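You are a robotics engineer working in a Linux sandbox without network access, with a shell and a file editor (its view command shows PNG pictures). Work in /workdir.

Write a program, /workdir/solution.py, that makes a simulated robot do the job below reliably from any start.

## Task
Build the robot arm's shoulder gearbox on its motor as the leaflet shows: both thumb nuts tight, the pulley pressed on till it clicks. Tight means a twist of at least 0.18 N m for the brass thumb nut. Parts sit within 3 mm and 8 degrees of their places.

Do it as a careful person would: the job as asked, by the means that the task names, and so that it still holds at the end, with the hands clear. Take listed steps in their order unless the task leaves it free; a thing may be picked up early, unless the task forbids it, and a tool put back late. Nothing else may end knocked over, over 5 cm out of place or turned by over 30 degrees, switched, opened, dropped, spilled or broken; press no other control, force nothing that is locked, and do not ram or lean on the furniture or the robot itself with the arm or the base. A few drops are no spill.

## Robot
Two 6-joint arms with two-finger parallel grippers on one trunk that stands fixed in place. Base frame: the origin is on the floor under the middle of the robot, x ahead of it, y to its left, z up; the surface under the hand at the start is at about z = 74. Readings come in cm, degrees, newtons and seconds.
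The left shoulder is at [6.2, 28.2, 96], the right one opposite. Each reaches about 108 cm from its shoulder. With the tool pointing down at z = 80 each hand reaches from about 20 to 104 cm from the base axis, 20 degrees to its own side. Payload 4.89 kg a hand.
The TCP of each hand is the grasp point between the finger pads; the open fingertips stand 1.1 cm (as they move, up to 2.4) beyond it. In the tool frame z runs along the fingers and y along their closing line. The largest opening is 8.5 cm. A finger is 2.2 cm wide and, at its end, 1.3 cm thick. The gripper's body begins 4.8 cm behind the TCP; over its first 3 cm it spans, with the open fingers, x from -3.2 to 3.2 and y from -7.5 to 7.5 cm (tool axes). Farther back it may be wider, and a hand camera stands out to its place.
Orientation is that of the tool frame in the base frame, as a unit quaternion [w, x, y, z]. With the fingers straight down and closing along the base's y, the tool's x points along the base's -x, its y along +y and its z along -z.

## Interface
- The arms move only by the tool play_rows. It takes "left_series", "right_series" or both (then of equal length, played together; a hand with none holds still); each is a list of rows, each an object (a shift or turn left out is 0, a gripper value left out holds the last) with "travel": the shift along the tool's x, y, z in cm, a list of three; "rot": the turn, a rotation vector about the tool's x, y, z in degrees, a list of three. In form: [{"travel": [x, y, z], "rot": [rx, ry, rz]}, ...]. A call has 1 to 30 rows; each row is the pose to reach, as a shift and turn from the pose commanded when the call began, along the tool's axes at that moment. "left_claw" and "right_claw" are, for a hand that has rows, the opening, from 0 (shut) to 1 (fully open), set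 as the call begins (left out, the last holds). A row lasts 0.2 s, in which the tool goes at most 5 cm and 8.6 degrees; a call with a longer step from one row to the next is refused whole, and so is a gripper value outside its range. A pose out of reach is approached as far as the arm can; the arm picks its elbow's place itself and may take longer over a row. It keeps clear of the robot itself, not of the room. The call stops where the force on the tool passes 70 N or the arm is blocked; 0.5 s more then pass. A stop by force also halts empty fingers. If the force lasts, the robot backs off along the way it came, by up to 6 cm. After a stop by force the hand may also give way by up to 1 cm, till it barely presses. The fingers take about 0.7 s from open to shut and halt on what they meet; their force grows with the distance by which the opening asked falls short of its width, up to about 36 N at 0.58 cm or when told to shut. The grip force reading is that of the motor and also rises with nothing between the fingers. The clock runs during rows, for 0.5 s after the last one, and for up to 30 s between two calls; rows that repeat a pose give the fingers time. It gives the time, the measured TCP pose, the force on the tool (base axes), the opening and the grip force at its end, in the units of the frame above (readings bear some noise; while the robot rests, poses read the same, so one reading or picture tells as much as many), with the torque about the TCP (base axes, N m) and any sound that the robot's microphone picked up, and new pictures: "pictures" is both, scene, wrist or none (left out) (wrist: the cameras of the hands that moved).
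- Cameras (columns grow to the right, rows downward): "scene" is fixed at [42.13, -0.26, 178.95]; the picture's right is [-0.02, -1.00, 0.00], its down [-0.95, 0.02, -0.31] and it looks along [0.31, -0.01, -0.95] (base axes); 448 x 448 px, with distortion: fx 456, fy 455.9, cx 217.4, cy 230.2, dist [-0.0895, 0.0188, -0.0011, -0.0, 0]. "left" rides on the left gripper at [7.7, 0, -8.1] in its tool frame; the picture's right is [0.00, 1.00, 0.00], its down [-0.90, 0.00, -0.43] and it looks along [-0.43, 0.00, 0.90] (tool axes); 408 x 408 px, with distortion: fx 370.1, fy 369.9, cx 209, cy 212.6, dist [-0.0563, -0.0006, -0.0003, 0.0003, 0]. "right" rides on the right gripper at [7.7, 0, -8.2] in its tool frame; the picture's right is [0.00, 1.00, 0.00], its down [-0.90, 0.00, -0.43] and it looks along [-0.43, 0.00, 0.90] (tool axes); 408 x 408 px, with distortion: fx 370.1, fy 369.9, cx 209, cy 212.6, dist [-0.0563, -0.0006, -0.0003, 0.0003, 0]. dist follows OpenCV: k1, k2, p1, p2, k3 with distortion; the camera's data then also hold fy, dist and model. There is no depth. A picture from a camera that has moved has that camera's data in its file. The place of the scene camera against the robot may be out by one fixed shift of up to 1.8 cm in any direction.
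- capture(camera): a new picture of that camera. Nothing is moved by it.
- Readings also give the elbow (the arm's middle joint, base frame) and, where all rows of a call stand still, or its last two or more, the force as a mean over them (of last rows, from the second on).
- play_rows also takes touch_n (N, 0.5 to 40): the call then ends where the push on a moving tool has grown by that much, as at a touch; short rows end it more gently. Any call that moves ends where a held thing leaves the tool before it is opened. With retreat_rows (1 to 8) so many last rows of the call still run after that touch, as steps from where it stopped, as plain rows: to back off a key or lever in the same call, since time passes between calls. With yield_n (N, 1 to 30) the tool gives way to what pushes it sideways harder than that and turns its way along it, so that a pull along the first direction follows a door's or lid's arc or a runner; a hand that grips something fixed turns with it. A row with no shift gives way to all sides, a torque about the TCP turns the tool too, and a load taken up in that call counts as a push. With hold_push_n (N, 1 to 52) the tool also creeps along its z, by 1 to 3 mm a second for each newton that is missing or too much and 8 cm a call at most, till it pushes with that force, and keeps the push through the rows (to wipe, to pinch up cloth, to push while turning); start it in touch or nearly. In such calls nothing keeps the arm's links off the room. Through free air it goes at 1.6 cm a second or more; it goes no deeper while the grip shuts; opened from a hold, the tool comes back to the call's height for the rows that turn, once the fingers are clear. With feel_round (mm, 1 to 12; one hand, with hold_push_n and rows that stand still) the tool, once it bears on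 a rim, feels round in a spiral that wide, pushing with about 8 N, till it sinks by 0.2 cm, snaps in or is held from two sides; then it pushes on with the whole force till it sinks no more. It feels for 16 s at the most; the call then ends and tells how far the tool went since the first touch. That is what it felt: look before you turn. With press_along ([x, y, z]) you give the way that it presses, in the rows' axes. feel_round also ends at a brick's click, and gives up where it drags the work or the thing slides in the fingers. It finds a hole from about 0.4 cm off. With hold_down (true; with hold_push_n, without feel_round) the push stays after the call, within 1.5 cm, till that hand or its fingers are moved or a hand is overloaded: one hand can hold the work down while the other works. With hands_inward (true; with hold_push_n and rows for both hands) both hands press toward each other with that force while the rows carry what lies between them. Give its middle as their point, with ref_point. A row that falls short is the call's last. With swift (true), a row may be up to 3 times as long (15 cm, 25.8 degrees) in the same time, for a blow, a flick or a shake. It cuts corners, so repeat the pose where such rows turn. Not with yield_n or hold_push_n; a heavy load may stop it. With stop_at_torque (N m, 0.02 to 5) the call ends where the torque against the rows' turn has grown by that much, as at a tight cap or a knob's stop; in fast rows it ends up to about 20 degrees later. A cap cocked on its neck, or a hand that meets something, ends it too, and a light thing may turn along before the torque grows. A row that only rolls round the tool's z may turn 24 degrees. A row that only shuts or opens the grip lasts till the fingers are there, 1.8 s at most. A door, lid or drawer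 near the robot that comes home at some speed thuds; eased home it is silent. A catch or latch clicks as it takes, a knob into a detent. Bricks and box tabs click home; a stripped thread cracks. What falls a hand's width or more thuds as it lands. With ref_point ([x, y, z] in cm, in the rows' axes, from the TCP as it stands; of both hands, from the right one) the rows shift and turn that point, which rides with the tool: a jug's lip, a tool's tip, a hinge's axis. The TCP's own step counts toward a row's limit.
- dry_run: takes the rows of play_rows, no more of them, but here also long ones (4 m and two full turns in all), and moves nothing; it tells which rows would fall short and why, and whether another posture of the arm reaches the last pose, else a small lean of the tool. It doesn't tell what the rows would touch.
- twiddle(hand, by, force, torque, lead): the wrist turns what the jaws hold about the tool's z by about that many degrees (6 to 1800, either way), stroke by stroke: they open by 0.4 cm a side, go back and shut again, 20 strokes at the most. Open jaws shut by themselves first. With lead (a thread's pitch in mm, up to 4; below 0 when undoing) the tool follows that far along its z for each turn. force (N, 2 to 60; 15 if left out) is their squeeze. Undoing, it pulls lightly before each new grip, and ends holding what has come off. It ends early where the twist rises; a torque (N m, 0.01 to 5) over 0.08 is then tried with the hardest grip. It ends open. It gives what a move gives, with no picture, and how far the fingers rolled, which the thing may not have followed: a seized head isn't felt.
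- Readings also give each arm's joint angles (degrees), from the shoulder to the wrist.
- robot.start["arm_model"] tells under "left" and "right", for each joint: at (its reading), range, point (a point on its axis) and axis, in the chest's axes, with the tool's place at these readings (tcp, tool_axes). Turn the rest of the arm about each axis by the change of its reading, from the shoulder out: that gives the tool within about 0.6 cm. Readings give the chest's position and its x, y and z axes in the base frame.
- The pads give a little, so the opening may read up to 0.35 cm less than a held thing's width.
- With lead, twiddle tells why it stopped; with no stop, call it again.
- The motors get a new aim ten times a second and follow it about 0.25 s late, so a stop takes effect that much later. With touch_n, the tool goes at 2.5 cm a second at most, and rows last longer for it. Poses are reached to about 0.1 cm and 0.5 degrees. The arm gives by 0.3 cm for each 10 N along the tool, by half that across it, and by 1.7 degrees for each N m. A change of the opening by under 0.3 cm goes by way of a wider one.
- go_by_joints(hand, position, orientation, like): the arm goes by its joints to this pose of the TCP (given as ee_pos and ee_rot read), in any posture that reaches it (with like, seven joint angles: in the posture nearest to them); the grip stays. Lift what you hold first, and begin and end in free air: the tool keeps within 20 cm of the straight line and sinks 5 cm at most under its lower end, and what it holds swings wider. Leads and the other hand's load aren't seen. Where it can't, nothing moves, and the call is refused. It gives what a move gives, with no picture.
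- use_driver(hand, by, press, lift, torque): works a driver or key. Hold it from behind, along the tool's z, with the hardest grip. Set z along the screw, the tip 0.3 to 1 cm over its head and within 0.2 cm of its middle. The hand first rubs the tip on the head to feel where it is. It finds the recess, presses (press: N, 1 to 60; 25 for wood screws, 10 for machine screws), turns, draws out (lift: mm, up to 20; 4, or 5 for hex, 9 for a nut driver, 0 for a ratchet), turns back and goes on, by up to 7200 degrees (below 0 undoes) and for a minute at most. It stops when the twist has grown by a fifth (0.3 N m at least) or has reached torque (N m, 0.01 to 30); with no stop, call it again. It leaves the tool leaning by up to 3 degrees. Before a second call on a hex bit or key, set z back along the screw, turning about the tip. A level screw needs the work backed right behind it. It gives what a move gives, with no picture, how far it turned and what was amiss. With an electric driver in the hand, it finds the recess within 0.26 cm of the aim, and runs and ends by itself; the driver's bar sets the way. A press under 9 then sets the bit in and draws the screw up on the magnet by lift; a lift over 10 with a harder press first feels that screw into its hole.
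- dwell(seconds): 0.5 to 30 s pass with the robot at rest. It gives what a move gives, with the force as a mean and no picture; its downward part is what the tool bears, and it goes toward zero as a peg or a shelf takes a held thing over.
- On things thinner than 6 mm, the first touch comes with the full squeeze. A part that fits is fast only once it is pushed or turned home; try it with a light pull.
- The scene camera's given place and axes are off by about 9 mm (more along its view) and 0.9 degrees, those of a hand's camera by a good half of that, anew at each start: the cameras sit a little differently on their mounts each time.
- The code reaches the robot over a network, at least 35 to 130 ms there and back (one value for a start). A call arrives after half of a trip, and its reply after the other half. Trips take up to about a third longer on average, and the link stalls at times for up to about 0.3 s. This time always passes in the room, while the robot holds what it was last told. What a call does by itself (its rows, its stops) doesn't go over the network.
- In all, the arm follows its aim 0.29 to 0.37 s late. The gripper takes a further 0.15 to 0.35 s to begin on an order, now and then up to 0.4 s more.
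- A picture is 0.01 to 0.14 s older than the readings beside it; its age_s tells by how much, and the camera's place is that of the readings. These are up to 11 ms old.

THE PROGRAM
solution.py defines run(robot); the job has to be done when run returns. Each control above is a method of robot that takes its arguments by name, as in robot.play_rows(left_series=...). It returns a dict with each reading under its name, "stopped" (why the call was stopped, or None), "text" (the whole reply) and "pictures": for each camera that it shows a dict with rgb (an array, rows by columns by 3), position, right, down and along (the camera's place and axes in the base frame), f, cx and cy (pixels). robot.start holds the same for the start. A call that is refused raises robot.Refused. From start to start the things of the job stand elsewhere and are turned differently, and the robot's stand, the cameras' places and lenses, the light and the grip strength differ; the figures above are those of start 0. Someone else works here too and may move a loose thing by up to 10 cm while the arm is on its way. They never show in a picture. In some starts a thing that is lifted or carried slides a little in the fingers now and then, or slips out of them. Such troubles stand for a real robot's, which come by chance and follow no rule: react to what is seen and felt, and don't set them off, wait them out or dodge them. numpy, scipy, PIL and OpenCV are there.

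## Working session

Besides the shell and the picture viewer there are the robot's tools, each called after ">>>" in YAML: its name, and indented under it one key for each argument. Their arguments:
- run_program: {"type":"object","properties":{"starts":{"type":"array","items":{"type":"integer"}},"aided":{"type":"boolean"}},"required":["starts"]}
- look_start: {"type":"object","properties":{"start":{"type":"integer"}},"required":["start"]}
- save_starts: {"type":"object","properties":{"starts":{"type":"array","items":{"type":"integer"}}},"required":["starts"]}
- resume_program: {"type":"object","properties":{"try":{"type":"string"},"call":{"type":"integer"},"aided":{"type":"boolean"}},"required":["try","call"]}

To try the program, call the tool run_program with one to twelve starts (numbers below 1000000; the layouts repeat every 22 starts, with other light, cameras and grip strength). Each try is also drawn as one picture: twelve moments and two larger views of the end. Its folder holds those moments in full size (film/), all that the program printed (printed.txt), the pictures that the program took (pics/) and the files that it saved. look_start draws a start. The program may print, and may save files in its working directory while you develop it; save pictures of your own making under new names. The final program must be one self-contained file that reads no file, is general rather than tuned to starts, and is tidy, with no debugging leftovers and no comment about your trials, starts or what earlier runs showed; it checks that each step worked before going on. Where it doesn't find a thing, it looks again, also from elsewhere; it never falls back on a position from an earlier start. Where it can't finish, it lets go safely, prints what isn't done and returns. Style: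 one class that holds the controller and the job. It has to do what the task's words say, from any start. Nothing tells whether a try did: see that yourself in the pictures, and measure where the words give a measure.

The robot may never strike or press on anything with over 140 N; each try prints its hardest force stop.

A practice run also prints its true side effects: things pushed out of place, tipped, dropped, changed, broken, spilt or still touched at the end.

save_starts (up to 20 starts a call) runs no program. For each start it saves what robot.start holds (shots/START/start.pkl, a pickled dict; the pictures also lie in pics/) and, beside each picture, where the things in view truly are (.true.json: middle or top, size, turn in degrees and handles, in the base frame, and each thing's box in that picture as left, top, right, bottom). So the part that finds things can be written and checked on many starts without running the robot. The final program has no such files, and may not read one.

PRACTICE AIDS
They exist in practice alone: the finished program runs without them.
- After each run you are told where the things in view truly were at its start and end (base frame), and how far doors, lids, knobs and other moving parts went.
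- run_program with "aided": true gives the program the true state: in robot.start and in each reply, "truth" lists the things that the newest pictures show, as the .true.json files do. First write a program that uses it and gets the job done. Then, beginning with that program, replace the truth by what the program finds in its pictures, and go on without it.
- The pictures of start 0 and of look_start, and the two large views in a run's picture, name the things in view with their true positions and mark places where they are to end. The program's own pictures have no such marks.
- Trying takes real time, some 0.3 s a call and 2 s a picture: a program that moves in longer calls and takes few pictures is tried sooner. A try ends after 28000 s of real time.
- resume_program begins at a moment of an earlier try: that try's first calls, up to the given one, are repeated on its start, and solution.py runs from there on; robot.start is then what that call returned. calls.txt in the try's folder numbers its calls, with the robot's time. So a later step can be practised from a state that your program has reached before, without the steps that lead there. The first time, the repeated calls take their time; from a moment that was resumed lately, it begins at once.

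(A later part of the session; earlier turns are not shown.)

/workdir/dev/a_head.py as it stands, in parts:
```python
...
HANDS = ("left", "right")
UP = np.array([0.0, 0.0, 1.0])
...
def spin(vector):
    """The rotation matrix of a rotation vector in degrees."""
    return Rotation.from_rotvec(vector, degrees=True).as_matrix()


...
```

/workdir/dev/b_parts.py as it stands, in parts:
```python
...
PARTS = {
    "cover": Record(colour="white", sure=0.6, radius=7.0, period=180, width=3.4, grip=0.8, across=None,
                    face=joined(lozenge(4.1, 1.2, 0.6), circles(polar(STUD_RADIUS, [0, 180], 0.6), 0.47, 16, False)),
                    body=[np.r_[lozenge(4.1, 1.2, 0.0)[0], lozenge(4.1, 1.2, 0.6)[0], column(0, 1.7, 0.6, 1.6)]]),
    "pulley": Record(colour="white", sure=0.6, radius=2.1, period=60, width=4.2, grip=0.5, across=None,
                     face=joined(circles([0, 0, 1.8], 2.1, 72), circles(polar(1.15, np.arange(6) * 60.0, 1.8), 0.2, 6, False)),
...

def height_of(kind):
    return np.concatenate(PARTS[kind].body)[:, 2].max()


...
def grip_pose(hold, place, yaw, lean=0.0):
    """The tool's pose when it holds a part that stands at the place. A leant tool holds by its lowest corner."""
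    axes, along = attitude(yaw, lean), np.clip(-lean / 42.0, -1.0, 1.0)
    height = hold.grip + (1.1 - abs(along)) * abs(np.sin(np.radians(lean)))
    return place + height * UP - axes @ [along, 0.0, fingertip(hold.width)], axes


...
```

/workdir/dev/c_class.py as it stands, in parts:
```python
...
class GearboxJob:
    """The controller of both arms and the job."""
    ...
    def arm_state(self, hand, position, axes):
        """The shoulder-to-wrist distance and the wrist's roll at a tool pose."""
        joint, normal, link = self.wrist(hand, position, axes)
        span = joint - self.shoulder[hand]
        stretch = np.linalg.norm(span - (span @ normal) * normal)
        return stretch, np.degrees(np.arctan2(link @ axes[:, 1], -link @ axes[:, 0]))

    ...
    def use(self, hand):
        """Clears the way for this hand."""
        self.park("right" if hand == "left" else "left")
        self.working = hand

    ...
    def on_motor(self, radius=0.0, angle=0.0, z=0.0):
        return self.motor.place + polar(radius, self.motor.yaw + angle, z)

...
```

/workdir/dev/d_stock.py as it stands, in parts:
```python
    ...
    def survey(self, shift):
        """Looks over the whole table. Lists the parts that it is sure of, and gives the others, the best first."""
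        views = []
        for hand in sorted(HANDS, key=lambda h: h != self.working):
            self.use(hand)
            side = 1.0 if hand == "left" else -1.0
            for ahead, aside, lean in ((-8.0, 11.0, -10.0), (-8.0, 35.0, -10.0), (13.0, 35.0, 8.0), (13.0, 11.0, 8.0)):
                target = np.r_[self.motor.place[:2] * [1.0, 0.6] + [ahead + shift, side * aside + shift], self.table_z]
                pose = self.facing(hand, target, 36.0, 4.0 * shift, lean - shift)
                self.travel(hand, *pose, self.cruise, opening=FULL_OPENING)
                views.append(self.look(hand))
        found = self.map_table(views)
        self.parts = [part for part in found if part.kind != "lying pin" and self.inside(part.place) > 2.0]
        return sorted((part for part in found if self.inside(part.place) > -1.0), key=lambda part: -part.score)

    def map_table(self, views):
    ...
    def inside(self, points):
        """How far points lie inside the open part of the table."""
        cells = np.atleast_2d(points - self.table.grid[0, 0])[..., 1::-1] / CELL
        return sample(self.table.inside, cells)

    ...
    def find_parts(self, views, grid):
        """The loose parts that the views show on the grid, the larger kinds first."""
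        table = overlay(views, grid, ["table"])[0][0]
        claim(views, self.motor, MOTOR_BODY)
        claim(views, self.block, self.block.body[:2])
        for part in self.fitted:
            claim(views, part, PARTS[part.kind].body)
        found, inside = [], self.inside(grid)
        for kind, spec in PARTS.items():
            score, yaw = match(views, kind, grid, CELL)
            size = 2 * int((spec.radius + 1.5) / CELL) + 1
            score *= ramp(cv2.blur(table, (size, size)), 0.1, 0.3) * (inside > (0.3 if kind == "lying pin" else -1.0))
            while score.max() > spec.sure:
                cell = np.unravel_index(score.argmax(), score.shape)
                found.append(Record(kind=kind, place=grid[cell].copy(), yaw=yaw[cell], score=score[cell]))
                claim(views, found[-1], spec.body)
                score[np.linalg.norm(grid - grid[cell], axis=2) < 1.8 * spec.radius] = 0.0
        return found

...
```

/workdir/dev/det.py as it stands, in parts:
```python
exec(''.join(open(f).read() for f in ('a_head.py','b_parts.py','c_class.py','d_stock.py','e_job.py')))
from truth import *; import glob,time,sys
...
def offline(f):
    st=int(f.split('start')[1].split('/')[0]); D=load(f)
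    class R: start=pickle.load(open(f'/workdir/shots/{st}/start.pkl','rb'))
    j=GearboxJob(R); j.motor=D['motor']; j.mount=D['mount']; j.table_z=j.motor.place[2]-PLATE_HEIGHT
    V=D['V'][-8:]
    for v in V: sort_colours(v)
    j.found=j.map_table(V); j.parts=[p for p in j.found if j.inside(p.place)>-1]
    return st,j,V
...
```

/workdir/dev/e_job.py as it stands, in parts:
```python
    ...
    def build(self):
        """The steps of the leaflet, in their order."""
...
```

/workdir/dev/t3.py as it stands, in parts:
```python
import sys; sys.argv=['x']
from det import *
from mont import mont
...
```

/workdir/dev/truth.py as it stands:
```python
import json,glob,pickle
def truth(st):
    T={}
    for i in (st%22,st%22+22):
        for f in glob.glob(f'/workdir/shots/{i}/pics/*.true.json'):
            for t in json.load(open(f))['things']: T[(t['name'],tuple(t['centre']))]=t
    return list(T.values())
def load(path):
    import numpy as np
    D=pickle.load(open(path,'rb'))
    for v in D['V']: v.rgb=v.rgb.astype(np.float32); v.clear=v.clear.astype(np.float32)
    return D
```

```bash
cd /workdir/dev && python - <<'E'
p='d_stock.py'; s=open(p).read()
s=s.replace('''        return sorted((part for part in found if self.inside(part.place) > -1.0), key=lambda part: -part.score)
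''','''        found = [part for part in found if self.inside(part.place) > PARTS[part.kind].margin]
        return sorted(found, key=lambda part: -part.score)
'''.replace("PARTS[part.kind].margin","margin(part.kind)"))
s=s.replace('(inside > (0.3 if kind == "lying pin" else -1.0))','(inside > margin(kind))')
open(p,'w').write(s)
p='b_parts.py'; s=open(p).read()
s=s.replace('''def height_of(kind):''','''def margin(kind):
    """How far inside the table's mat a part must be: the white rim round it looks like lying pins."""
    return 0.8 if kind == "lying pin" else -1.0


def height_of(kind):''')
open(p,'w').write(s)
E
cat > mock.py <<'E'
import sys; args=sys.argv[1:]; sys.argv=['x']
from det import *
import copy, builtins
st0,J0,_=offline('../runs/009_start6/log.pkl')
class Mock:
    n=0
    class Refused(Exception): pass
    def __init__(s,start): s.start=start; s.now=dict(start); s.now['stopped']=None; s.now['text']='torque asked for click'
    def twiddle(s,**k): return dict(s.now)
    def play_rows(s,**k):
        s.n+=1
        for h in HANDS:
            if h+'_series' in k:
                w,x,y,z=s.now[h+'_ee_rot']; R=Rotation.from_quat([x,y,z,w]).as_matrix(); r=k[h+'_series'][-1]
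                s.now[h+'_ee_pos']=np.array(s.now[h+'_ee_pos'])+R@r.get('travel',[0,0,0])
                x,y,z,w=Rotation.from_matrix(R@spin(r.get('rot',[0,0,0]))).as_quat(); s.now[h+'_ee_rot']=[w,x,y,z]
                s.now[h+'_force']=[0,0,0]; s.now[h+'_ft_torque']=[0,0,0]
                s.now['time']+=0.2*len(k[h+'_series'])+0.6
                if h+'_claw' in k: s.now[h+'_grip_width']=max(k[h+'_claw']*8.5,s.w)
        return dict(s.now)
for st in map(int,args):
    T=truth(st); m=[t for t in T if 'motor' in t['name']]; mc=m[0]['centre'][:2] if m else {7:[86,5],14:[86,-5]}[st]
    R=Mock(pickle.load(open(f'/workdir/shots/{st}/start.pkl','rb'))); R.w=0
    j=GearboxJob(R); j.motor=Record(place=np.r_[mc,80.4],yaw=-90.0); d=j.motor.place-J0.motor.place
    j.fixtures=J0.fixtures+d; j.table=Record(grid=J0.table.grid+d*[1,0.6,0],inside=J0.table.inside); j.block=copy.deepcopy(J0.block); j.block.place+=d
    for t in T:
        k=t['name'].split()[-1]
        if k=='motor': continue
        if t['tilt']>45: k='lying pin'
        yaw=t.get('turn_deg',t.get('turn',0)) or 0
        if k=='lying pin': yaw=0.0 if st==9 else 90.0
        j.parts.append(Record(kind=k,place=np.r_[t['centre'][:2],74.0],yaw=yaw,score=1))
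    j.calibrate=j.find_motor=j.take_stock=lambda *a: None; j.rms=0
    def locate(part,hand,yaw): j.use(hand); return True
    j.locate=locate; j.check_grip=j.show_rotor=lambda: None; j.inspect=lambda k,s: Record(yaw=0.0)
    pick=j.pick
    def pick2(g): R.w=g.hold.width; pick(g)
    j.pick=pick2
    def pr(*a):
        if a[0] in('MISHAP','set down') or (a[0]=='fetch' and (not a[5] or a[7]<0.6 or abs(a[6][1])>1)): builtins.print('   ',*a)
    print=pr
    builtins.print('layout',st,mc); t0=time.time()
    try: j.build()
    except Unfinished as e: builtins.print('   UNFINISHED',e)
    builtins.print('   time',round(j.now['time']),R.n,round(time.time()-t0))
E
sed -i 's/^from det import \*/exec(open("det.py").read().split("if __name__")[0])/' mock.py; python - <<'E'
import sys; sys.path.insert(0,'/workdir/dev')
from truth import *
print(truth(0)[0], [t for t in truth(0) if 'cover' in t['name']])
E
python mock.py 0 1 2 3 4 5 6 7 8 9 10 11 12 13 14 15 16 17 18 19 20 21 2>&1 | cut -c1-200
```

```text
{'name': 'steel bearing', 'centre': [95.7, 7.8, 74.6], 'size': [2.0, 2.0, 1.3], 'yaw': 27.0, 'tilt': 0, 'foot_top_z': [74.0, 75.3]} [{'name': 'white gearbox cover', 'centre': [97.1, 36.3, 74.8], 'size': [14.0, 8.2, 1.6], 'yaw': 15.0, 'tilt': 0, 'foot_top_z': [74.0, 75.6], 'box': [203, 293, 259, 365]}]
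layout 0 [81.0, 10.0]
    fetch cover ['left'] [97.1 36.3 74. ] left False [  0. -10.   0.] 4.311374041935565 285.99999999999955
    set down 240 cover [91.5  40.5  73.97] [ 0.  -0.  -0.8] [ 15. -10.   0.]
    fetch bearing ['left'] [95.7  7.8 74. ] left False [-50. -20.   0.] 1.141307452366338 387.1999999999992
    set down 323 bearing [91.5  22.5  73.97] [ 0.   0.  -0.8] [ -5. -20.   0.]
    fetch pulley ['left'] [ 93.4 -11.1  74. ] right False [ 10. -10.  -0.] 4.023194551060072 446.999999999999
    set down 373 pulley [67.5   3.   73.97] [ 0.  -0.  -0.8] [ 25. -10.   0.]
   time 535 416 18
layout 1 [81.0, 0.0]
    fetch disc ['left', 'right'] [95.  13.7 74. ] left False [ -0. -10.   0.] 3.900292404948061 30.999999999999996
    set down 40 disc [90.   15.   73.97] [ 0.   0.  -0.8] [-15. -10.   0.]
    fetch pin ['left', 'right'] [98.   0.1 74. ] right False [ 30. -30.   0.] 1.6126768517296204 227.39999999999972
    set down 193 pin [90.   13.5  73.97] [ 0.   0.  -0.8] [ -0. -30.   0.]
    fetch pin ['left', 'right'] [ 74.1 -31.5  74. ] right True [ 90. -40.   0.] 1.2532893001445071 287.3999999999996
    set down 237 pin [ 73.5  -36.    73.97] [ 0.   0.  -0.8] [-15.  50.  -0.]
    fetch nut ['left', 'right'] [ 98.1 -25.8  74. ] right False [ -0. -10.   0.] 3.8531339481588134 433.799999999999
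    set down 346 nut [ 93.   -25.5   73.97] [ 0.   0.  -0.8] [ -0. -10.  -0.]
    fetch pulley ['left', 'right'] [93.5 -9.8 74. ] right False [ 10. -10.  -0.] 2.379008684254814 529.599999999999
    set down 417 pulley [ 90.   -15.    73.97] [ 0.   0.  -0.8] [ 10. -10.   0.]
   time 608 458 25
layout 2 [86.0, 15.0]
    fetch pin ['left'] [ 85.1 -15.   74. ] right False [10.  0.  0.] 5.966744652406419 192.3999999999998
    set down 171 pin [ 71.   -16.5   73.97] [ 0.   0.  -0.8] [10.  0.  0.]
    fetch pin ['left'] [99.7 10.9 74. ] left False [-40. -20.  -0.] 1.0206173770913263 256.19999999999965
    set down 215 pin [93.5  28.5  73.97] [ 0.   0.  -0.8] [  5. -20.  -0.]
    fetch nut ['left'] [ 96.7 -15.2  74. ] right False [ 10. -10.  -0.] 3.8531339481588134 388.5999999999991
    set down 322 nut [72.5   7.5  73.97] [ 0.   0.  -0.8] [ 25. -10.   0.]
    fetch pulley ['left'] [98.2  1.7 74. ] left False [-10. -30.   0.] 0.9971511415933713 486.1999999999988
    set down 393 pulley [72.5   9.   73.97] [ 0.   0.  -0.8] [-10. -30.   0.]
   time 560 434 20
layout 3 [81.0, 10.0]
    fetch disc ['left'] [91.5  8.7 74. ] left False [  0. -10.   0.] 0.58057275418963 30.599999999999994
    set down 40 disc [94.5  37.5  73.97] [ 0.   0.  -0.8] [  0. -10.  -0.]
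    fetch pin ['left', 'right'] [89.8 -5.  74. ] right False [ 20. -10.   0.] 3.9384527411949652 247.19999999999968
    set down 215 pin [ 88.5  -10.5   73.97] [ 0.   0.  -0.8] [  5. -10.   0.]
    fetch bearing ['left'] [84.6 -4.3 74. ] right False [-10.   0.   0.] 1.4386255489411 407.19999999999914
    set down 343 bearing [69.    3.   73.97] [ 0.   0.  -0.8] [20.  0.  0.]
    fetch pulley ['left'] [ 90.4 -19.8  74. ] right False [10.  0.  0.] 4.1557896042235 480.7999999999988
    set down 395 pulley [67.5   3.   73.97] [ 0.   0.  -0.8] [25.  0.  0.]
   time 569 438 22
layout 4 [81.0, -5.0]
    fetch pin ['left', 'right'] [92.7 -9.3 74. ] right False [ 30. -10.   0.] 1.5794129211224799 222.19999999999973
    set down 195 pin [ 91.5  -18.    73.97] [ 0.   0.  -0.8] [ -0. -10.   0.]
    fetch nut ['left', 'right'] [91.1  1.6 74. ] left False [-90. -20.   0.] 1.2499999999999991 364.3999999999992
    set down 306 nut [90.   13.5  73.97] [ 0.   0.  -0.8] [-15. -20.  -0.]
   time 513 398 18
layout 5 [81.0, 0.0]
    fetch pin ['left', 'right'] [95.5 -5.1 74. ] right False [ 10. -20.   0.] 1.0845718604598389 232.79999999999967
    set down 197 pin [ 90.   -13.5   73.97] [ 0.   0.  -0.8] [ 10. -20.   0.]
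    fetch bearing ['left', 'right'] [ 79.  -11.5  74. ] right True [30.  0.  0.] 0.5097809887932715 399.799999999999
   time 485 378 18
layout 6 [81.0, 0.0]
    fetch rotor ['left', 'right'] [92.2 -3.3 74. ] right False [ 30. -10.   0.] 1.2984688560559103 251.39999999999958
    set down 217 rotor [81.   16.5  73.97] [ 0.   0.  -0.8] [ 30. -10.   0.]
   time 496 380 17
layout 7 [86, 5]
    fetch pin [] [ 72.3 -17.3  74. ] right False [10.  0.  0.] 4.121587225452938 140.0
   UNFINISHED there is no free spot for the pin
   time 155 119 6
layout 8 [81.0, -5.0]
   time 453 356 11
layout 9 [86.0, 15.0]
    fetch pin ['left'] [ 81.5 -16.9  74. ] right False [10.  0.  0.] 5.539887247646528 137.60000000000002
    set down 127 pin [ 71.   -16.5   73.97] [ 0.   0.  -0.8] [10.  0.  0.]
    fetch pin ['left'] [ 87.4 -11.1  74. ] right False [10.  0.  0.] 4.817786958773443 200.79999999999984
    set down 171 pin [ 71.   -16.5   73.97] [ 0.   0.  -0.8] [10.  0.  0.]
    fetch pin ['left'] [87.1 -1.7 74. ] right False [20.  0.  0.] 2.574274361074899 265.3999999999997
    set down 215 pin [74.    9.   73.97] [ 0.   0.  -0.8] [35.  0.  0.]
    fetch pin ['left'] [76.6  2.1 74. ] left False [-90.   0.   0.] 0.24619696753508657 329.59999999999945
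    set down 257 lying pin [72.5   7.5  73.97] [ 0.   0.  -0.8] [-15.   0.   0.]
    fetch pin ['left'] [72.5  7.5 74. ] left True [ 75. -40.   0.] 0.8602344994621559 354.7999999999994
    set down 277 pin [74.    9.   73.97] [ 0.   0.  -0.8] [-90.  50.   0.]
    fetch nut ['left'] [98.4 20.7 74. ] left False [-70. -20.   0.] 1.3509583212680745 468.1999999999989
    set down 365 nut [93.5  30.   73.97] [-0.   0.  -0.8] [  5. -20.  -0.]
    fetch nut ['left'] [98.5  9.4 74. ] right False [-130.   50.    0.] 0.5479429841610202 514.7999999999987
    set down 404 nut [74.    9.   73.97] [ 0.   0.  -0.8] [-55.  50.   0.]
   time 663 496 25
layout 10 [86.0, 5.0]
    fetch pin [] [ 75.7 -26.7  74. ] right False [-0.  0.  0.] 5.966744652406419 136.80000000000004
   UNFINISHED there is no free spot for the pin
   time 152 119 6
layout 11 [81.0, 10.0]
    fetch pin ['left'] [ 80.3 -14.1  74. ] right False [10.  0.  0.] 5.966744652406419 164.99999999999991
    set down 149 pin [ 66.   -22.5   73.97] [ 0.   0.  -0.8] [10.  0.  0.]
    fetch pin ['left', 'right'] [95.4 14.7 74. ] left False [-10. -10.  -0.] 2.8060691326499994 229.1999999999997
    set down 193 pin [91.5  21.   73.97] [ 0.   0.  -0.8] [-10. -10.  -0.]
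    fetch pin ['left', 'right'] [ 99.6 -10.   74. ] right False [ 10. -20.   0.] 5.5876972521172945 278.3999999999995
    set down 235 pin [ 91.5  -18.    73.97] [ 0.   0.  -0.8] [ 10. -20.  -0.]
    fetch nut ['left'] [88.8 -9.6 74. ] right False [10.  0.  0.] 3.984648203592812 420.1999999999989
    set down 344 nut [67.5   6.   73.97] [ 0.   0.  -0.8] [25.  0.  0.]
    fetch pulley ['left'] [92.3  1.8 74. ] left False [ 30. -20.   0.] 1.0085907651392738 516.9999999999989
    set down 415 pulley [93.   24.   73.97] [ 0.   0.  -0.8] [ -0. -20.  -0.]
   time 591 456 29
layout 12 [81.0, 15.0]
    fetch pin ['left'] [92.5  5.6 74. ] left False [  0. -10.   0.] 1.362206986473315 138.40000000000003
    set down 127 pin [84.    1.5  73.97] [ 0.   0.  -0.8] [-15. -10.  -0.]
    fetch pin ['left'] [88.3 -3.2 74. ] left False [-20. -10.   0.] 5.836262004493392 186.39999999999986
    set down 169 pin [84.    0.   73.97] [ 0.   0.  -0.8] [-20. -10.   0.]
    fetch pin ['left'] [97.4  3.6 74. ] left False [-20. -20.   0.] 2.850075588963173 234.9999999999997
    set down 211 pin [84.    0.   73.97] [ 0.   0.  -0.8] [-35. -20.   0.]
    fetch pin ['left'] [ 75.4 -16.5  74. ] right True [ 90. -40.   0.] 1.2532893001445085 284.7999999999995
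    set down 253 pin [ 69.   -21.    73.97] [ 0.   0.  -0.8] [-0. 50. -0.]
    fetch nut ['left'] [ 82.5 -17.5  74. ] right False [10.  0.  0.] 3.5324690279944946 430.999999999999
    set down 362 nut [ 69.   -21.    73.97] [ 0.   0.  -0.8] [10.  0.  0.]
   time 576 454 30
layout 13 [81.0, 0.0]
    fetch pin ['left', 'right'] [ 93.7 -16.5  74. ] right False [ 10. -10.  -0.] 5.836262004493392 225.3999999999997
    set down 195 pin [ 87.   -13.5   73.97] [ 0.   0.  -0.8] [ 10. -10.   0.]
    fetch nut ['left', 'right'] [92.6 -4.3 74. ] right False [ 90. -30.   0.] 1.696175141508806 360.7999999999992
    set down 304 nut [90.   13.5  73.97] [ 0.   0.  -0.8] [ -0. -30.   0.]
    fetch bearing ['left', 'right'] [ 92.6 -10.2  74. ] right False [ 10. -10.  -0.] 2.2766918452201708 424.399999999999
    set down 345 bearing [ 90.   -13.5   73.97] [ 0.   0.  -0.8] [ 10. -10.   0.]
   time 539 416 31
layout 14 [86, -5]
    fetch bearing ['right'] [92.8 27.9 74. ] left False [0. 0. 0.] 4.05113636363636 0.0
    set down 16 bearing [74.    6.   73.97] [ 0.   0.  -0.8] [-15.   0.   0.]
    fetch pin [] [ 77.9 -11.5  74. ] right False [10.  0.  0.] 3.026270853614652 115.6000000000001
   UNFINISHED there is no free spot for the pin
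   time 125 93 8
layout 15 [86.0, 5.0]
    fetch pin [] [ 83.2 -29.   74. ] right False [0. 0. 0.] 5.966744652406419 135.20000000000007
   UNFINISHED there is no free spot for the pin
   time 150 119 11
layout 16 [86.0, 5.0]
    fetch pin [] [86.5 -6.8 74. ] right False [-40.   0.   0.] 1.2077585487015519 137.80000000000004
   UNFINISHED there is no free spot for the pin
   time 154 119 15
layout 17 [81.0, 10.0]
    fetch pin ['left'] [ 90.6 -21.5  74. ] right False [0. 0. 0.] 5.966744652406419 163.19999999999996
    set down 149 pin [ 66.   -22.5   73.97] [ 0.   0.  -0.8] [-0.  0.  0.]
    fetch pin ['left', 'right'] [94.5 -9.1 74. ] right False [ 10. -10.  -0.] 5.836262004493392 227.79999999999976
    set down 193 pin [88.5  -9.   73.97] [ 0.   0.  -0.8] [ 10. -10.  -0.]
    fetch pin ['left', 'right'] [96.2  4.9 74. ] left False [ 10. -20.   0.] 1.7323634653386684 281.9999999999996
    set down 235 pin [85.5  -4.5  73.97] [ 0.   0.  -0.8] [-20. -20.  -0.]
    fetch nut ['left'] [96.2 20.2 74. ] left False [-10. -10.  -0.] 3.8531339481588134 441.1999999999991
    set down 348 nut [93.   24.   73.97] [ 0.   0.  -0.8] [-10. -10.  -0.]
    fetch pulley ['left'] [ 75.5 -26.4  74. ] right False [0. 0. 0.] 2.503803032464911 527.5999999999991
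    set down 417 pulley [67.5   3.   73.97] [ 0.   0.  -0.8] [30.  0.  0.]
   time 615 460 33
layout 18 [81.0, 0.0]
    fetch pin ['left', 'right'] [93.5 -8.9 74. ] right False [ 10. -10.  -0.] 2.939119227630246 219.5999999999997
    set down 195 pin [ 90.   -13.5   73.97] [ 0.   0.  -0.8] [ 10. -10.   0.]
    fetch bearing ['left', 'right'] [ 82.8 -11.   74. ] right True [70.  0.  0.] 0.21636002438342064 384.7999999999991
   time 472 376 21
layout 19 [86.0, 10.0]
    fetch pin ['left'] [ 85.7 -18.3  74. ] right False [10.  0.  0.] 5.966744652406419 139.2
    set down 127 pin [71.    0.   73.97] [ 0.   0.  -0.8] [25.  0.  0.]
    fetch pin ['left'] [95.1 11.  74. ] left False [-10. -10.  -0.] 1.120290807198077 202.3999999999998
    set down 171 pin [74.   10.5  73.97] [ 0.   0.  -0.8] [-10. -10.  -0.]
    fetch pin ['left'] [96.1 15.5 74. ] left False [-20. -10.   0.] 1.159229176104975 251.79999999999964
    set down 213 pin [84.5  33.   73.97] [ 0.   0.  -0.8] [ 10. -10.   0.]
    fetch pin ['left'] [96.2 -0.1 74. ] left False [ 10. -30.   0.] 0.9631744857987163 301.59999999999945
    set down 255 pin [74.    3.   73.97] [ 0.   0.  -0.8] [-20. -30.   0.]
    fetch nut ['left'] [ 88.5 -10.9  74. ] right False [10.  0.  0.] 2.0337863988896703 408.19999999999897
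    set down 343 nut [74.    4.5  73.97] [ 0.   0.  -0.8] [25.  0.  0.]
    fetch nut ['left'] [101.    8.6  74. ] left False [110.  58.  -0.] 0.8141692397620959 468.79999999999876
    set down 384 nut [92.   25.5  73.97] [ 0.   0.  -0.8] [80. 58.  0.]
    fetch pulley ['left'] [ 93.  -16.9  74. ] right False [10.  0.  0.] 4.1557896042235 556.1999999999994
    set down 453 pulley [72.5   3.   73.97] [ 0.   0.  -0.8] [25.  0.  0.]
   time 645 496 38
layout 20 [86.0, 10.0]
    fetch pin ['left'] [ 79.  -25.1  74. ] right False [0. 0. 0.] 5.966744652406419 110.00000000000009
    set down 105 pin [71.    0.   73.97] [ 0.   0.  -0.8] [30.  0.  0.]
    fetch pin ['left'] [ 85.6 -15.4  74. ] right False [-10.   0.   0.] 1.0645729225786933 173.39999999999992
    set down 149 pin [71.    0.   73.97] [ 0.   0.  -0.8] [20.  0.  0.]
    fetch pin ['left'] [ 83.4 -12.2  74. ] right False [10.  0.  0.] 5.966744652406419 236.79999999999976
    set down 193 pin [71.    0.   73.97] [ 0.   0.  -0.8] [25.  0.  0.]
    fetch pin ['left'] [ 96.8 -13.4  74. ] right False [ 10. -10.  -0.] 5.836262004493392 300.99999999999966
    set down 237 pin [74.    3.   73.97] [ 0.  -0.  -0.8] [ 25. -10.  -0.]
    fetch pin ['left'] [92.4 -1.3 74. ] left False [-10. -20.   0.] 1.0781856391542681 365.7999999999995
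    set down 281 pin [74.    3.   73.97] [ 0.   0.  -0.8] [-25. -20.   0.]
    fetch nut ['left'] [91.7 -8.8 74. ] right False [ 10. -10.  -0.] 3.8531339481588134 496.79999999999905
    set down 388 nut [74.    4.5  73.97] [ 0.   0.  -0.8] [ 25. -10.   0.]
    fetch pulley ['left'] [ 94.5 -22.4  74. ] right False [0. 0. 0.] 4.1557896042235 593.8000000000001
    set down 459 pulley [72.5   3.   73.97] [ 0.   0.  -0.8] [30.  0.  0.]
   time 682 502 41
layout 21 [81.0, -5.0]
    MISHAP 156 no pin is to be had
    MISHAP 158 no pin is to be had
    MISHAP 160 no pin is to be had
    MISHAP 162 no pin is to be had
   UNFINISHED no pin is to be had
   time 206 162 6
```

```bash
cd /workdir/dev && cat > t4.py <<'E'
import sys; sys.argv=['x']
exec(open("det.py").read().split("if __name__")[0])
for st in range(40):
    T=truth(st); m=[t for t in T if 'motor' in t['name']]; mc=m[0]['centre'][:2] if m else {7:[86,5],14:[86,-5]}[st%22]
    class R: start=pickle.load(open(f'/workdir/shots/{st}/start.pkl','rb'))
    j=GearboxJob(R); j.motor=Record(place=np.r_[mc,80.4],yaw=-90.0)
    def S(kind,seat,up): 
        p,a=grip_pose(PARTS[kind],seat+up*UP,0); return min(j.arm_state(h,p,a)[0] for h in HANDS)
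    print(st,mc,j.shoulder['left'],j.shoulder['right'],'pins',np.array([S('pin',j.on_motor(3.2,k*360/7,-1),2.5) for k in range(7)]),'nuts',np.array([S('nut',j.on_motor(5.8,a,3),1.7) for a in (0,180)]),'cover',round(S('cover',j.on_motor(0,0,2.4),4.0),1))
print(R.start['arm_model']['left'])
E
python t4.py
```

```text
0 [81.0, 10.0] [ 5.99 42.   95.99] [  5.99 -42.    95.99] pins [73.31 75.08 74.61 72.22 69.66 68.9  70.56] nuts [74.67 70.18] cover 72.7
1 [81.0, 0.0] [ 6.01 42.01 95.99] [  6.01 -41.99  95.99] pins [74.87 77.63 78.77 76.25 73.81 73.34 73.24] nuts [73.95 73.96] cover 77.1
2 [86.0, 15.0] [ 6.   41.99 96.  ] [  6.   -42.01  96.  ] pins [75.94 77.86 77.59 75.32 72.68 71.71 73.19] nuts [77.11 73.44] cover 75.6
3 [81.0, 10.0] [ 6.   42.   95.99] [  6.   -42.    95.99] pins [73.3  75.07 74.6  72.21 69.65 68.89 70.55] nuts [74.66 70.17] cover 72.7
4 [81.0, -5.0] [ 6.   41.99 96.01] [  6.   -42.01  96.01] pins [72.72 75.48 77.17 76.6  74.17 71.64 70.98] nuts [71.94 76.22] cover 74.8
5 [81.0, 0.0] [ 6.01 42.01 96.  ] [  6.01 -41.99  96.  ] pins [74.87 77.62 78.77 76.25 73.8  73.34 73.24] nuts [73.95 73.96] cover 77.1
6 [81.0, 0.0] [ 5.98 42.   96.02] [  5.98 -42.    96.02] pins [74.9  77.65 78.79 76.26 73.82 73.36 73.27] nuts [73.97 73.97] cover 77.1
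7 [86, 5] [ 6.03 42.01 96.  ] [  6.03 -41.99  96.  ] pins [79.91 81.62 81.07 78.64 76.1  75.43 77.16] nuts [80.57 76.5 ] cover 79.2
8 [81.0, -5.0] [ 6.   41.98 96.01] [  6.   -42.02  96.01] pins [72.73 75.48 77.18 76.61 74.17 71.65 70.98] nuts [71.94 76.22] cover 74.8
9 [86.0, 15.0] [ 5.99 42.   96.  ] [  5.99 -42.    96.  ] pins [75.95 77.88 77.61 75.33 72.69 71.73 73.21] nuts [77.12 73.46] cover 75.6
10 [86.0, 5.0] [ 6.   41.99 95.99] [  6.   -42.01  95.99] pins [79.93 81.64 81.09 78.66 76.12 75.45 77.18] nuts [80.61 76.52] cover 79.2
11 [81.0, 10.0] [ 6. 42. 96.] [  6. -42.  96.] pins [73.3  75.07 74.59 72.21 69.64 68.89 70.55] nuts [74.66 70.17] cover 72.7
12 [81.0, 15.0] [ 6.01 42.01 96.01] [  6.01 -41.99  96.01] pins [71.31 73.19 72.87 70.57 67.95 67.04 68.57] nuts [72.55 68.67] cover 70.9
13 [81.0, 0.0] [ 5.99 42.   96.01] [  5.99 -42.    96.01] pins [74.89 77.64 78.78 76.26 73.81 73.35 73.26] nuts [73.97 73.97] cover 77.1
14 [86, -5] [ 6.   41.99 95.99] [  6.   -42.01  95.99] pins [77.28 80.03 81.67 81.04 78.57 76.07 75.48] nuts [76.53 80.6 ] cover 79.2
15 [86.0, 5.0] [ 6.   42.   96.01] [  6.   -42.    96.01] pins [79.93 81.64 81.09 78.66 76.12 75.45 77.18] nuts [80.6  76.52] cover 79.2
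16 [86.0, 5.0] [ 6.   42.01 96.  ] [  6.   -41.99  96.  ] pins [79.94 81.65 81.1  78.67 76.13 75.45 77.18] nuts [80.59 76.53] cover 79.2
17 [81.0, 10.0] [ 6.01 42.   95.99] [  6.01 -42.    95.99] pins [73.29 75.06 74.59 72.2  69.64 68.88 70.54] nuts [74.65 70.16] cover 72.7
18 [81.0, 0.0] [ 6.   42.01 95.99] [  6.   -41.99  95.99] pins [74.88 77.63 78.78 76.26 73.81 73.35 73.25] nuts [73.96 73.97] cover 77.1
19 [86.0, 10.0] [ 5.99 41.99 96.  ] [  5.99 -42.01  96.  ] pins [77.83 79.64 79.23 76.87 74.28 73.46 75.07] nuts [79.11 74.86] cover 77.3
20 [86.0, 10.0] [ 6.01 42.01 96.  ] [  6.01 -41.99  96.  ] pins [77.81 79.63 79.22 76.86 74.27 73.45 75.06] nuts [79.1  74.85] cover 77.3
21 [81.0, -5.0] [ 6.   42.01 96.  ] [  6.   -41.99  96.  ] pins [72.72 75.47 77.16 76.6  74.16 71.63 70.97] nuts [71.93 76.23] cover 74.8
22 [81.0, 10.0] [ 5.98 42.01 96.  ] [  5.98 -41.99  96.  ] pins [73.32 75.09 74.62 72.23 69.67 68.91 70.57] nuts [74.68 70.19] cover 72.8
23 [81.0, 0.0] [ 6.   41.99 96.  ] [  6.   -42.01  96.  ] pins [74.89 77.64 78.77 76.25 73.8  73.34 73.26] nuts [73.96 73.96] cover 77.1
24 [86.0, 15.0] [ 6.01 41.99 95.98] [  6.01 -42.01  95.98] pins [75.93 77.86 77.59 75.31 72.68 71.71 73.19] nuts [77.1  73.44] cover 75.6
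25 [81.0, 10.0] [ 5.99 42.01 95.98] [  5.99 -41.99  95.98] pins [73.32 75.09 74.61 72.23 69.66 68.9  70.57] nuts [74.68 70.19] cover 72.7
26 [81.0, -5.0] [ 5.99 41.99 95.99] [  5.99 -42.01  95.99] pins [72.74 75.49 77.18 76.62 74.18 71.65 70.99] nuts [71.95 76.23] cover 74.8
27 [81.0, 0.0] [ 5.99 42.   95.99] [  5.99 -42.    95.99] pins [74.89 77.65 78.78 76.26 73.82 73.36 73.27] nuts [73.97 73.97] cover 77.1
28 [81.0, 0.0] [ 6.   42.01 96.01] [  6.   -41.99  96.01] pins [74.88 77.63 78.77 76.25 73.81 73.35 73.25] nuts [73.95 73.96] cover 77.1
29 [86, 5] [ 6.   42.01 95.98] [  6.   -41.99  95.98] pins [79.94 81.65 81.1  78.67 76.13 75.46 77.19] nuts [80.6  76.53] cover 79.2
30 [81.0, -5.0] [ 5.99 42.   96.  ] [  5.99 -42.    96.  ] pins [72.73 75.48 77.18 76.61 74.18 71.65 70.99] nuts [71.94 76.24] cover 74.8
31 [86.0, 15.0] [ 6.   42.02 95.99] [  6.   -41.98  95.99] pins [75.95 77.88 77.61 75.33 72.69 71.72 73.21] nuts [77.12 73.45] cover 75.6
32 [86.0, 5.0] [ 6.   42.01 96.  ] [  6.   -41.99  96.  ] pins [79.94 81.65 81.1  78.67 76.13 75.45 77.18] nuts [80.59 76.53] cover 79.2
33 [81.0, 10.0] [ 5.99 42.   96.02] [  5.99 -42.    96.02] pins [73.31 75.07 74.6  72.22 69.65 68.89 70.55] nuts [74.66 70.17] cover 72.7
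34 [81.0, 15.0] [ 5.99 42.01 95.99] [  5.99 -41.99  95.99] pins [71.34 73.22 72.89 70.59 67.98 67.06 68.59] nuts [72.57 68.7 ] cover 70.9
35 [81.0, 0.0] [ 5.99 42.01 95.99] [  5.99 -41.99  95.99] pins [74.89 77.64 78.79 76.27 73.82 73.36 73.26] nuts [73.97 73.98] cover 77.1
36 [86, -5] [ 6.02 42.   96.  ] [  6.02 -42.    96.  ] pins [77.25 80.01 81.65 81.01 78.55 76.04 75.45] nuts [76.5  80.58] cover 79.2
37 [86.0, 5.0] [ 5.99 42.01 96.01] [  5.99 -41.99  96.01] pins [79.95 81.66 81.1  78.67 76.14 75.46 77.19] nuts [80.6  76.53] cover 79.2
38 [86.0, 5.0] [ 6.02 41.99 96.  ] [  6.02 -42.01  96.  ] pins [79.91 81.62 81.07 78.64 76.1  75.43 77.16] nuts [80.59 76.5 ] cover 79.2
39 [81.0, 10.0] [ 6.   41.99 96.  ] [  6.   -42.01  96.  ] pins [73.3  75.06 74.59 72.21 69.64 68.88 70.54] nuts [74.66 70.17] cover 72.7
{'at': [9.9, 8.96, 0.0, 99.17, 108.15, 89.98, 9.91], 'range': [[-170.0, 170.0], [-95.0, 112.0], [0.0, 0.0], [2.0, 164.0], [-66.0, 273.0], [-170.0, 170.0], [-175.0, 175.0]], 'point': [[6.0, 42.0, 0.0], [3.63, 28.41, 0.0], [3.63, 28.41, 0.0], [12.4, 40.17, 41.98], [49.1, 33.77, 29.78], [46.92, 21.26, 29.78], [56.77, 19.53, 19.78]], 'axis': [[0.0, 0.0, -1.0], [0.1719, 0.9851, 0.0], [0.0, 0.0, 0.0], [0.1719, 0.9851, 0.0], [-0.1719, -0.9851, 0.0], [0.9851, -0.1719, 0.0003], [-0.0002, 0.0003, 1.0]], 'slides': [False, False, False, False, False, False, False], 'tcp': [56.77, 19.53, 5.58], 'tool_axes': [[-1.0, -0.0002, -0.0002], [-0.0002, 1.0, -0.0003], [0.0002, -0.0003, -1.0]]}
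```

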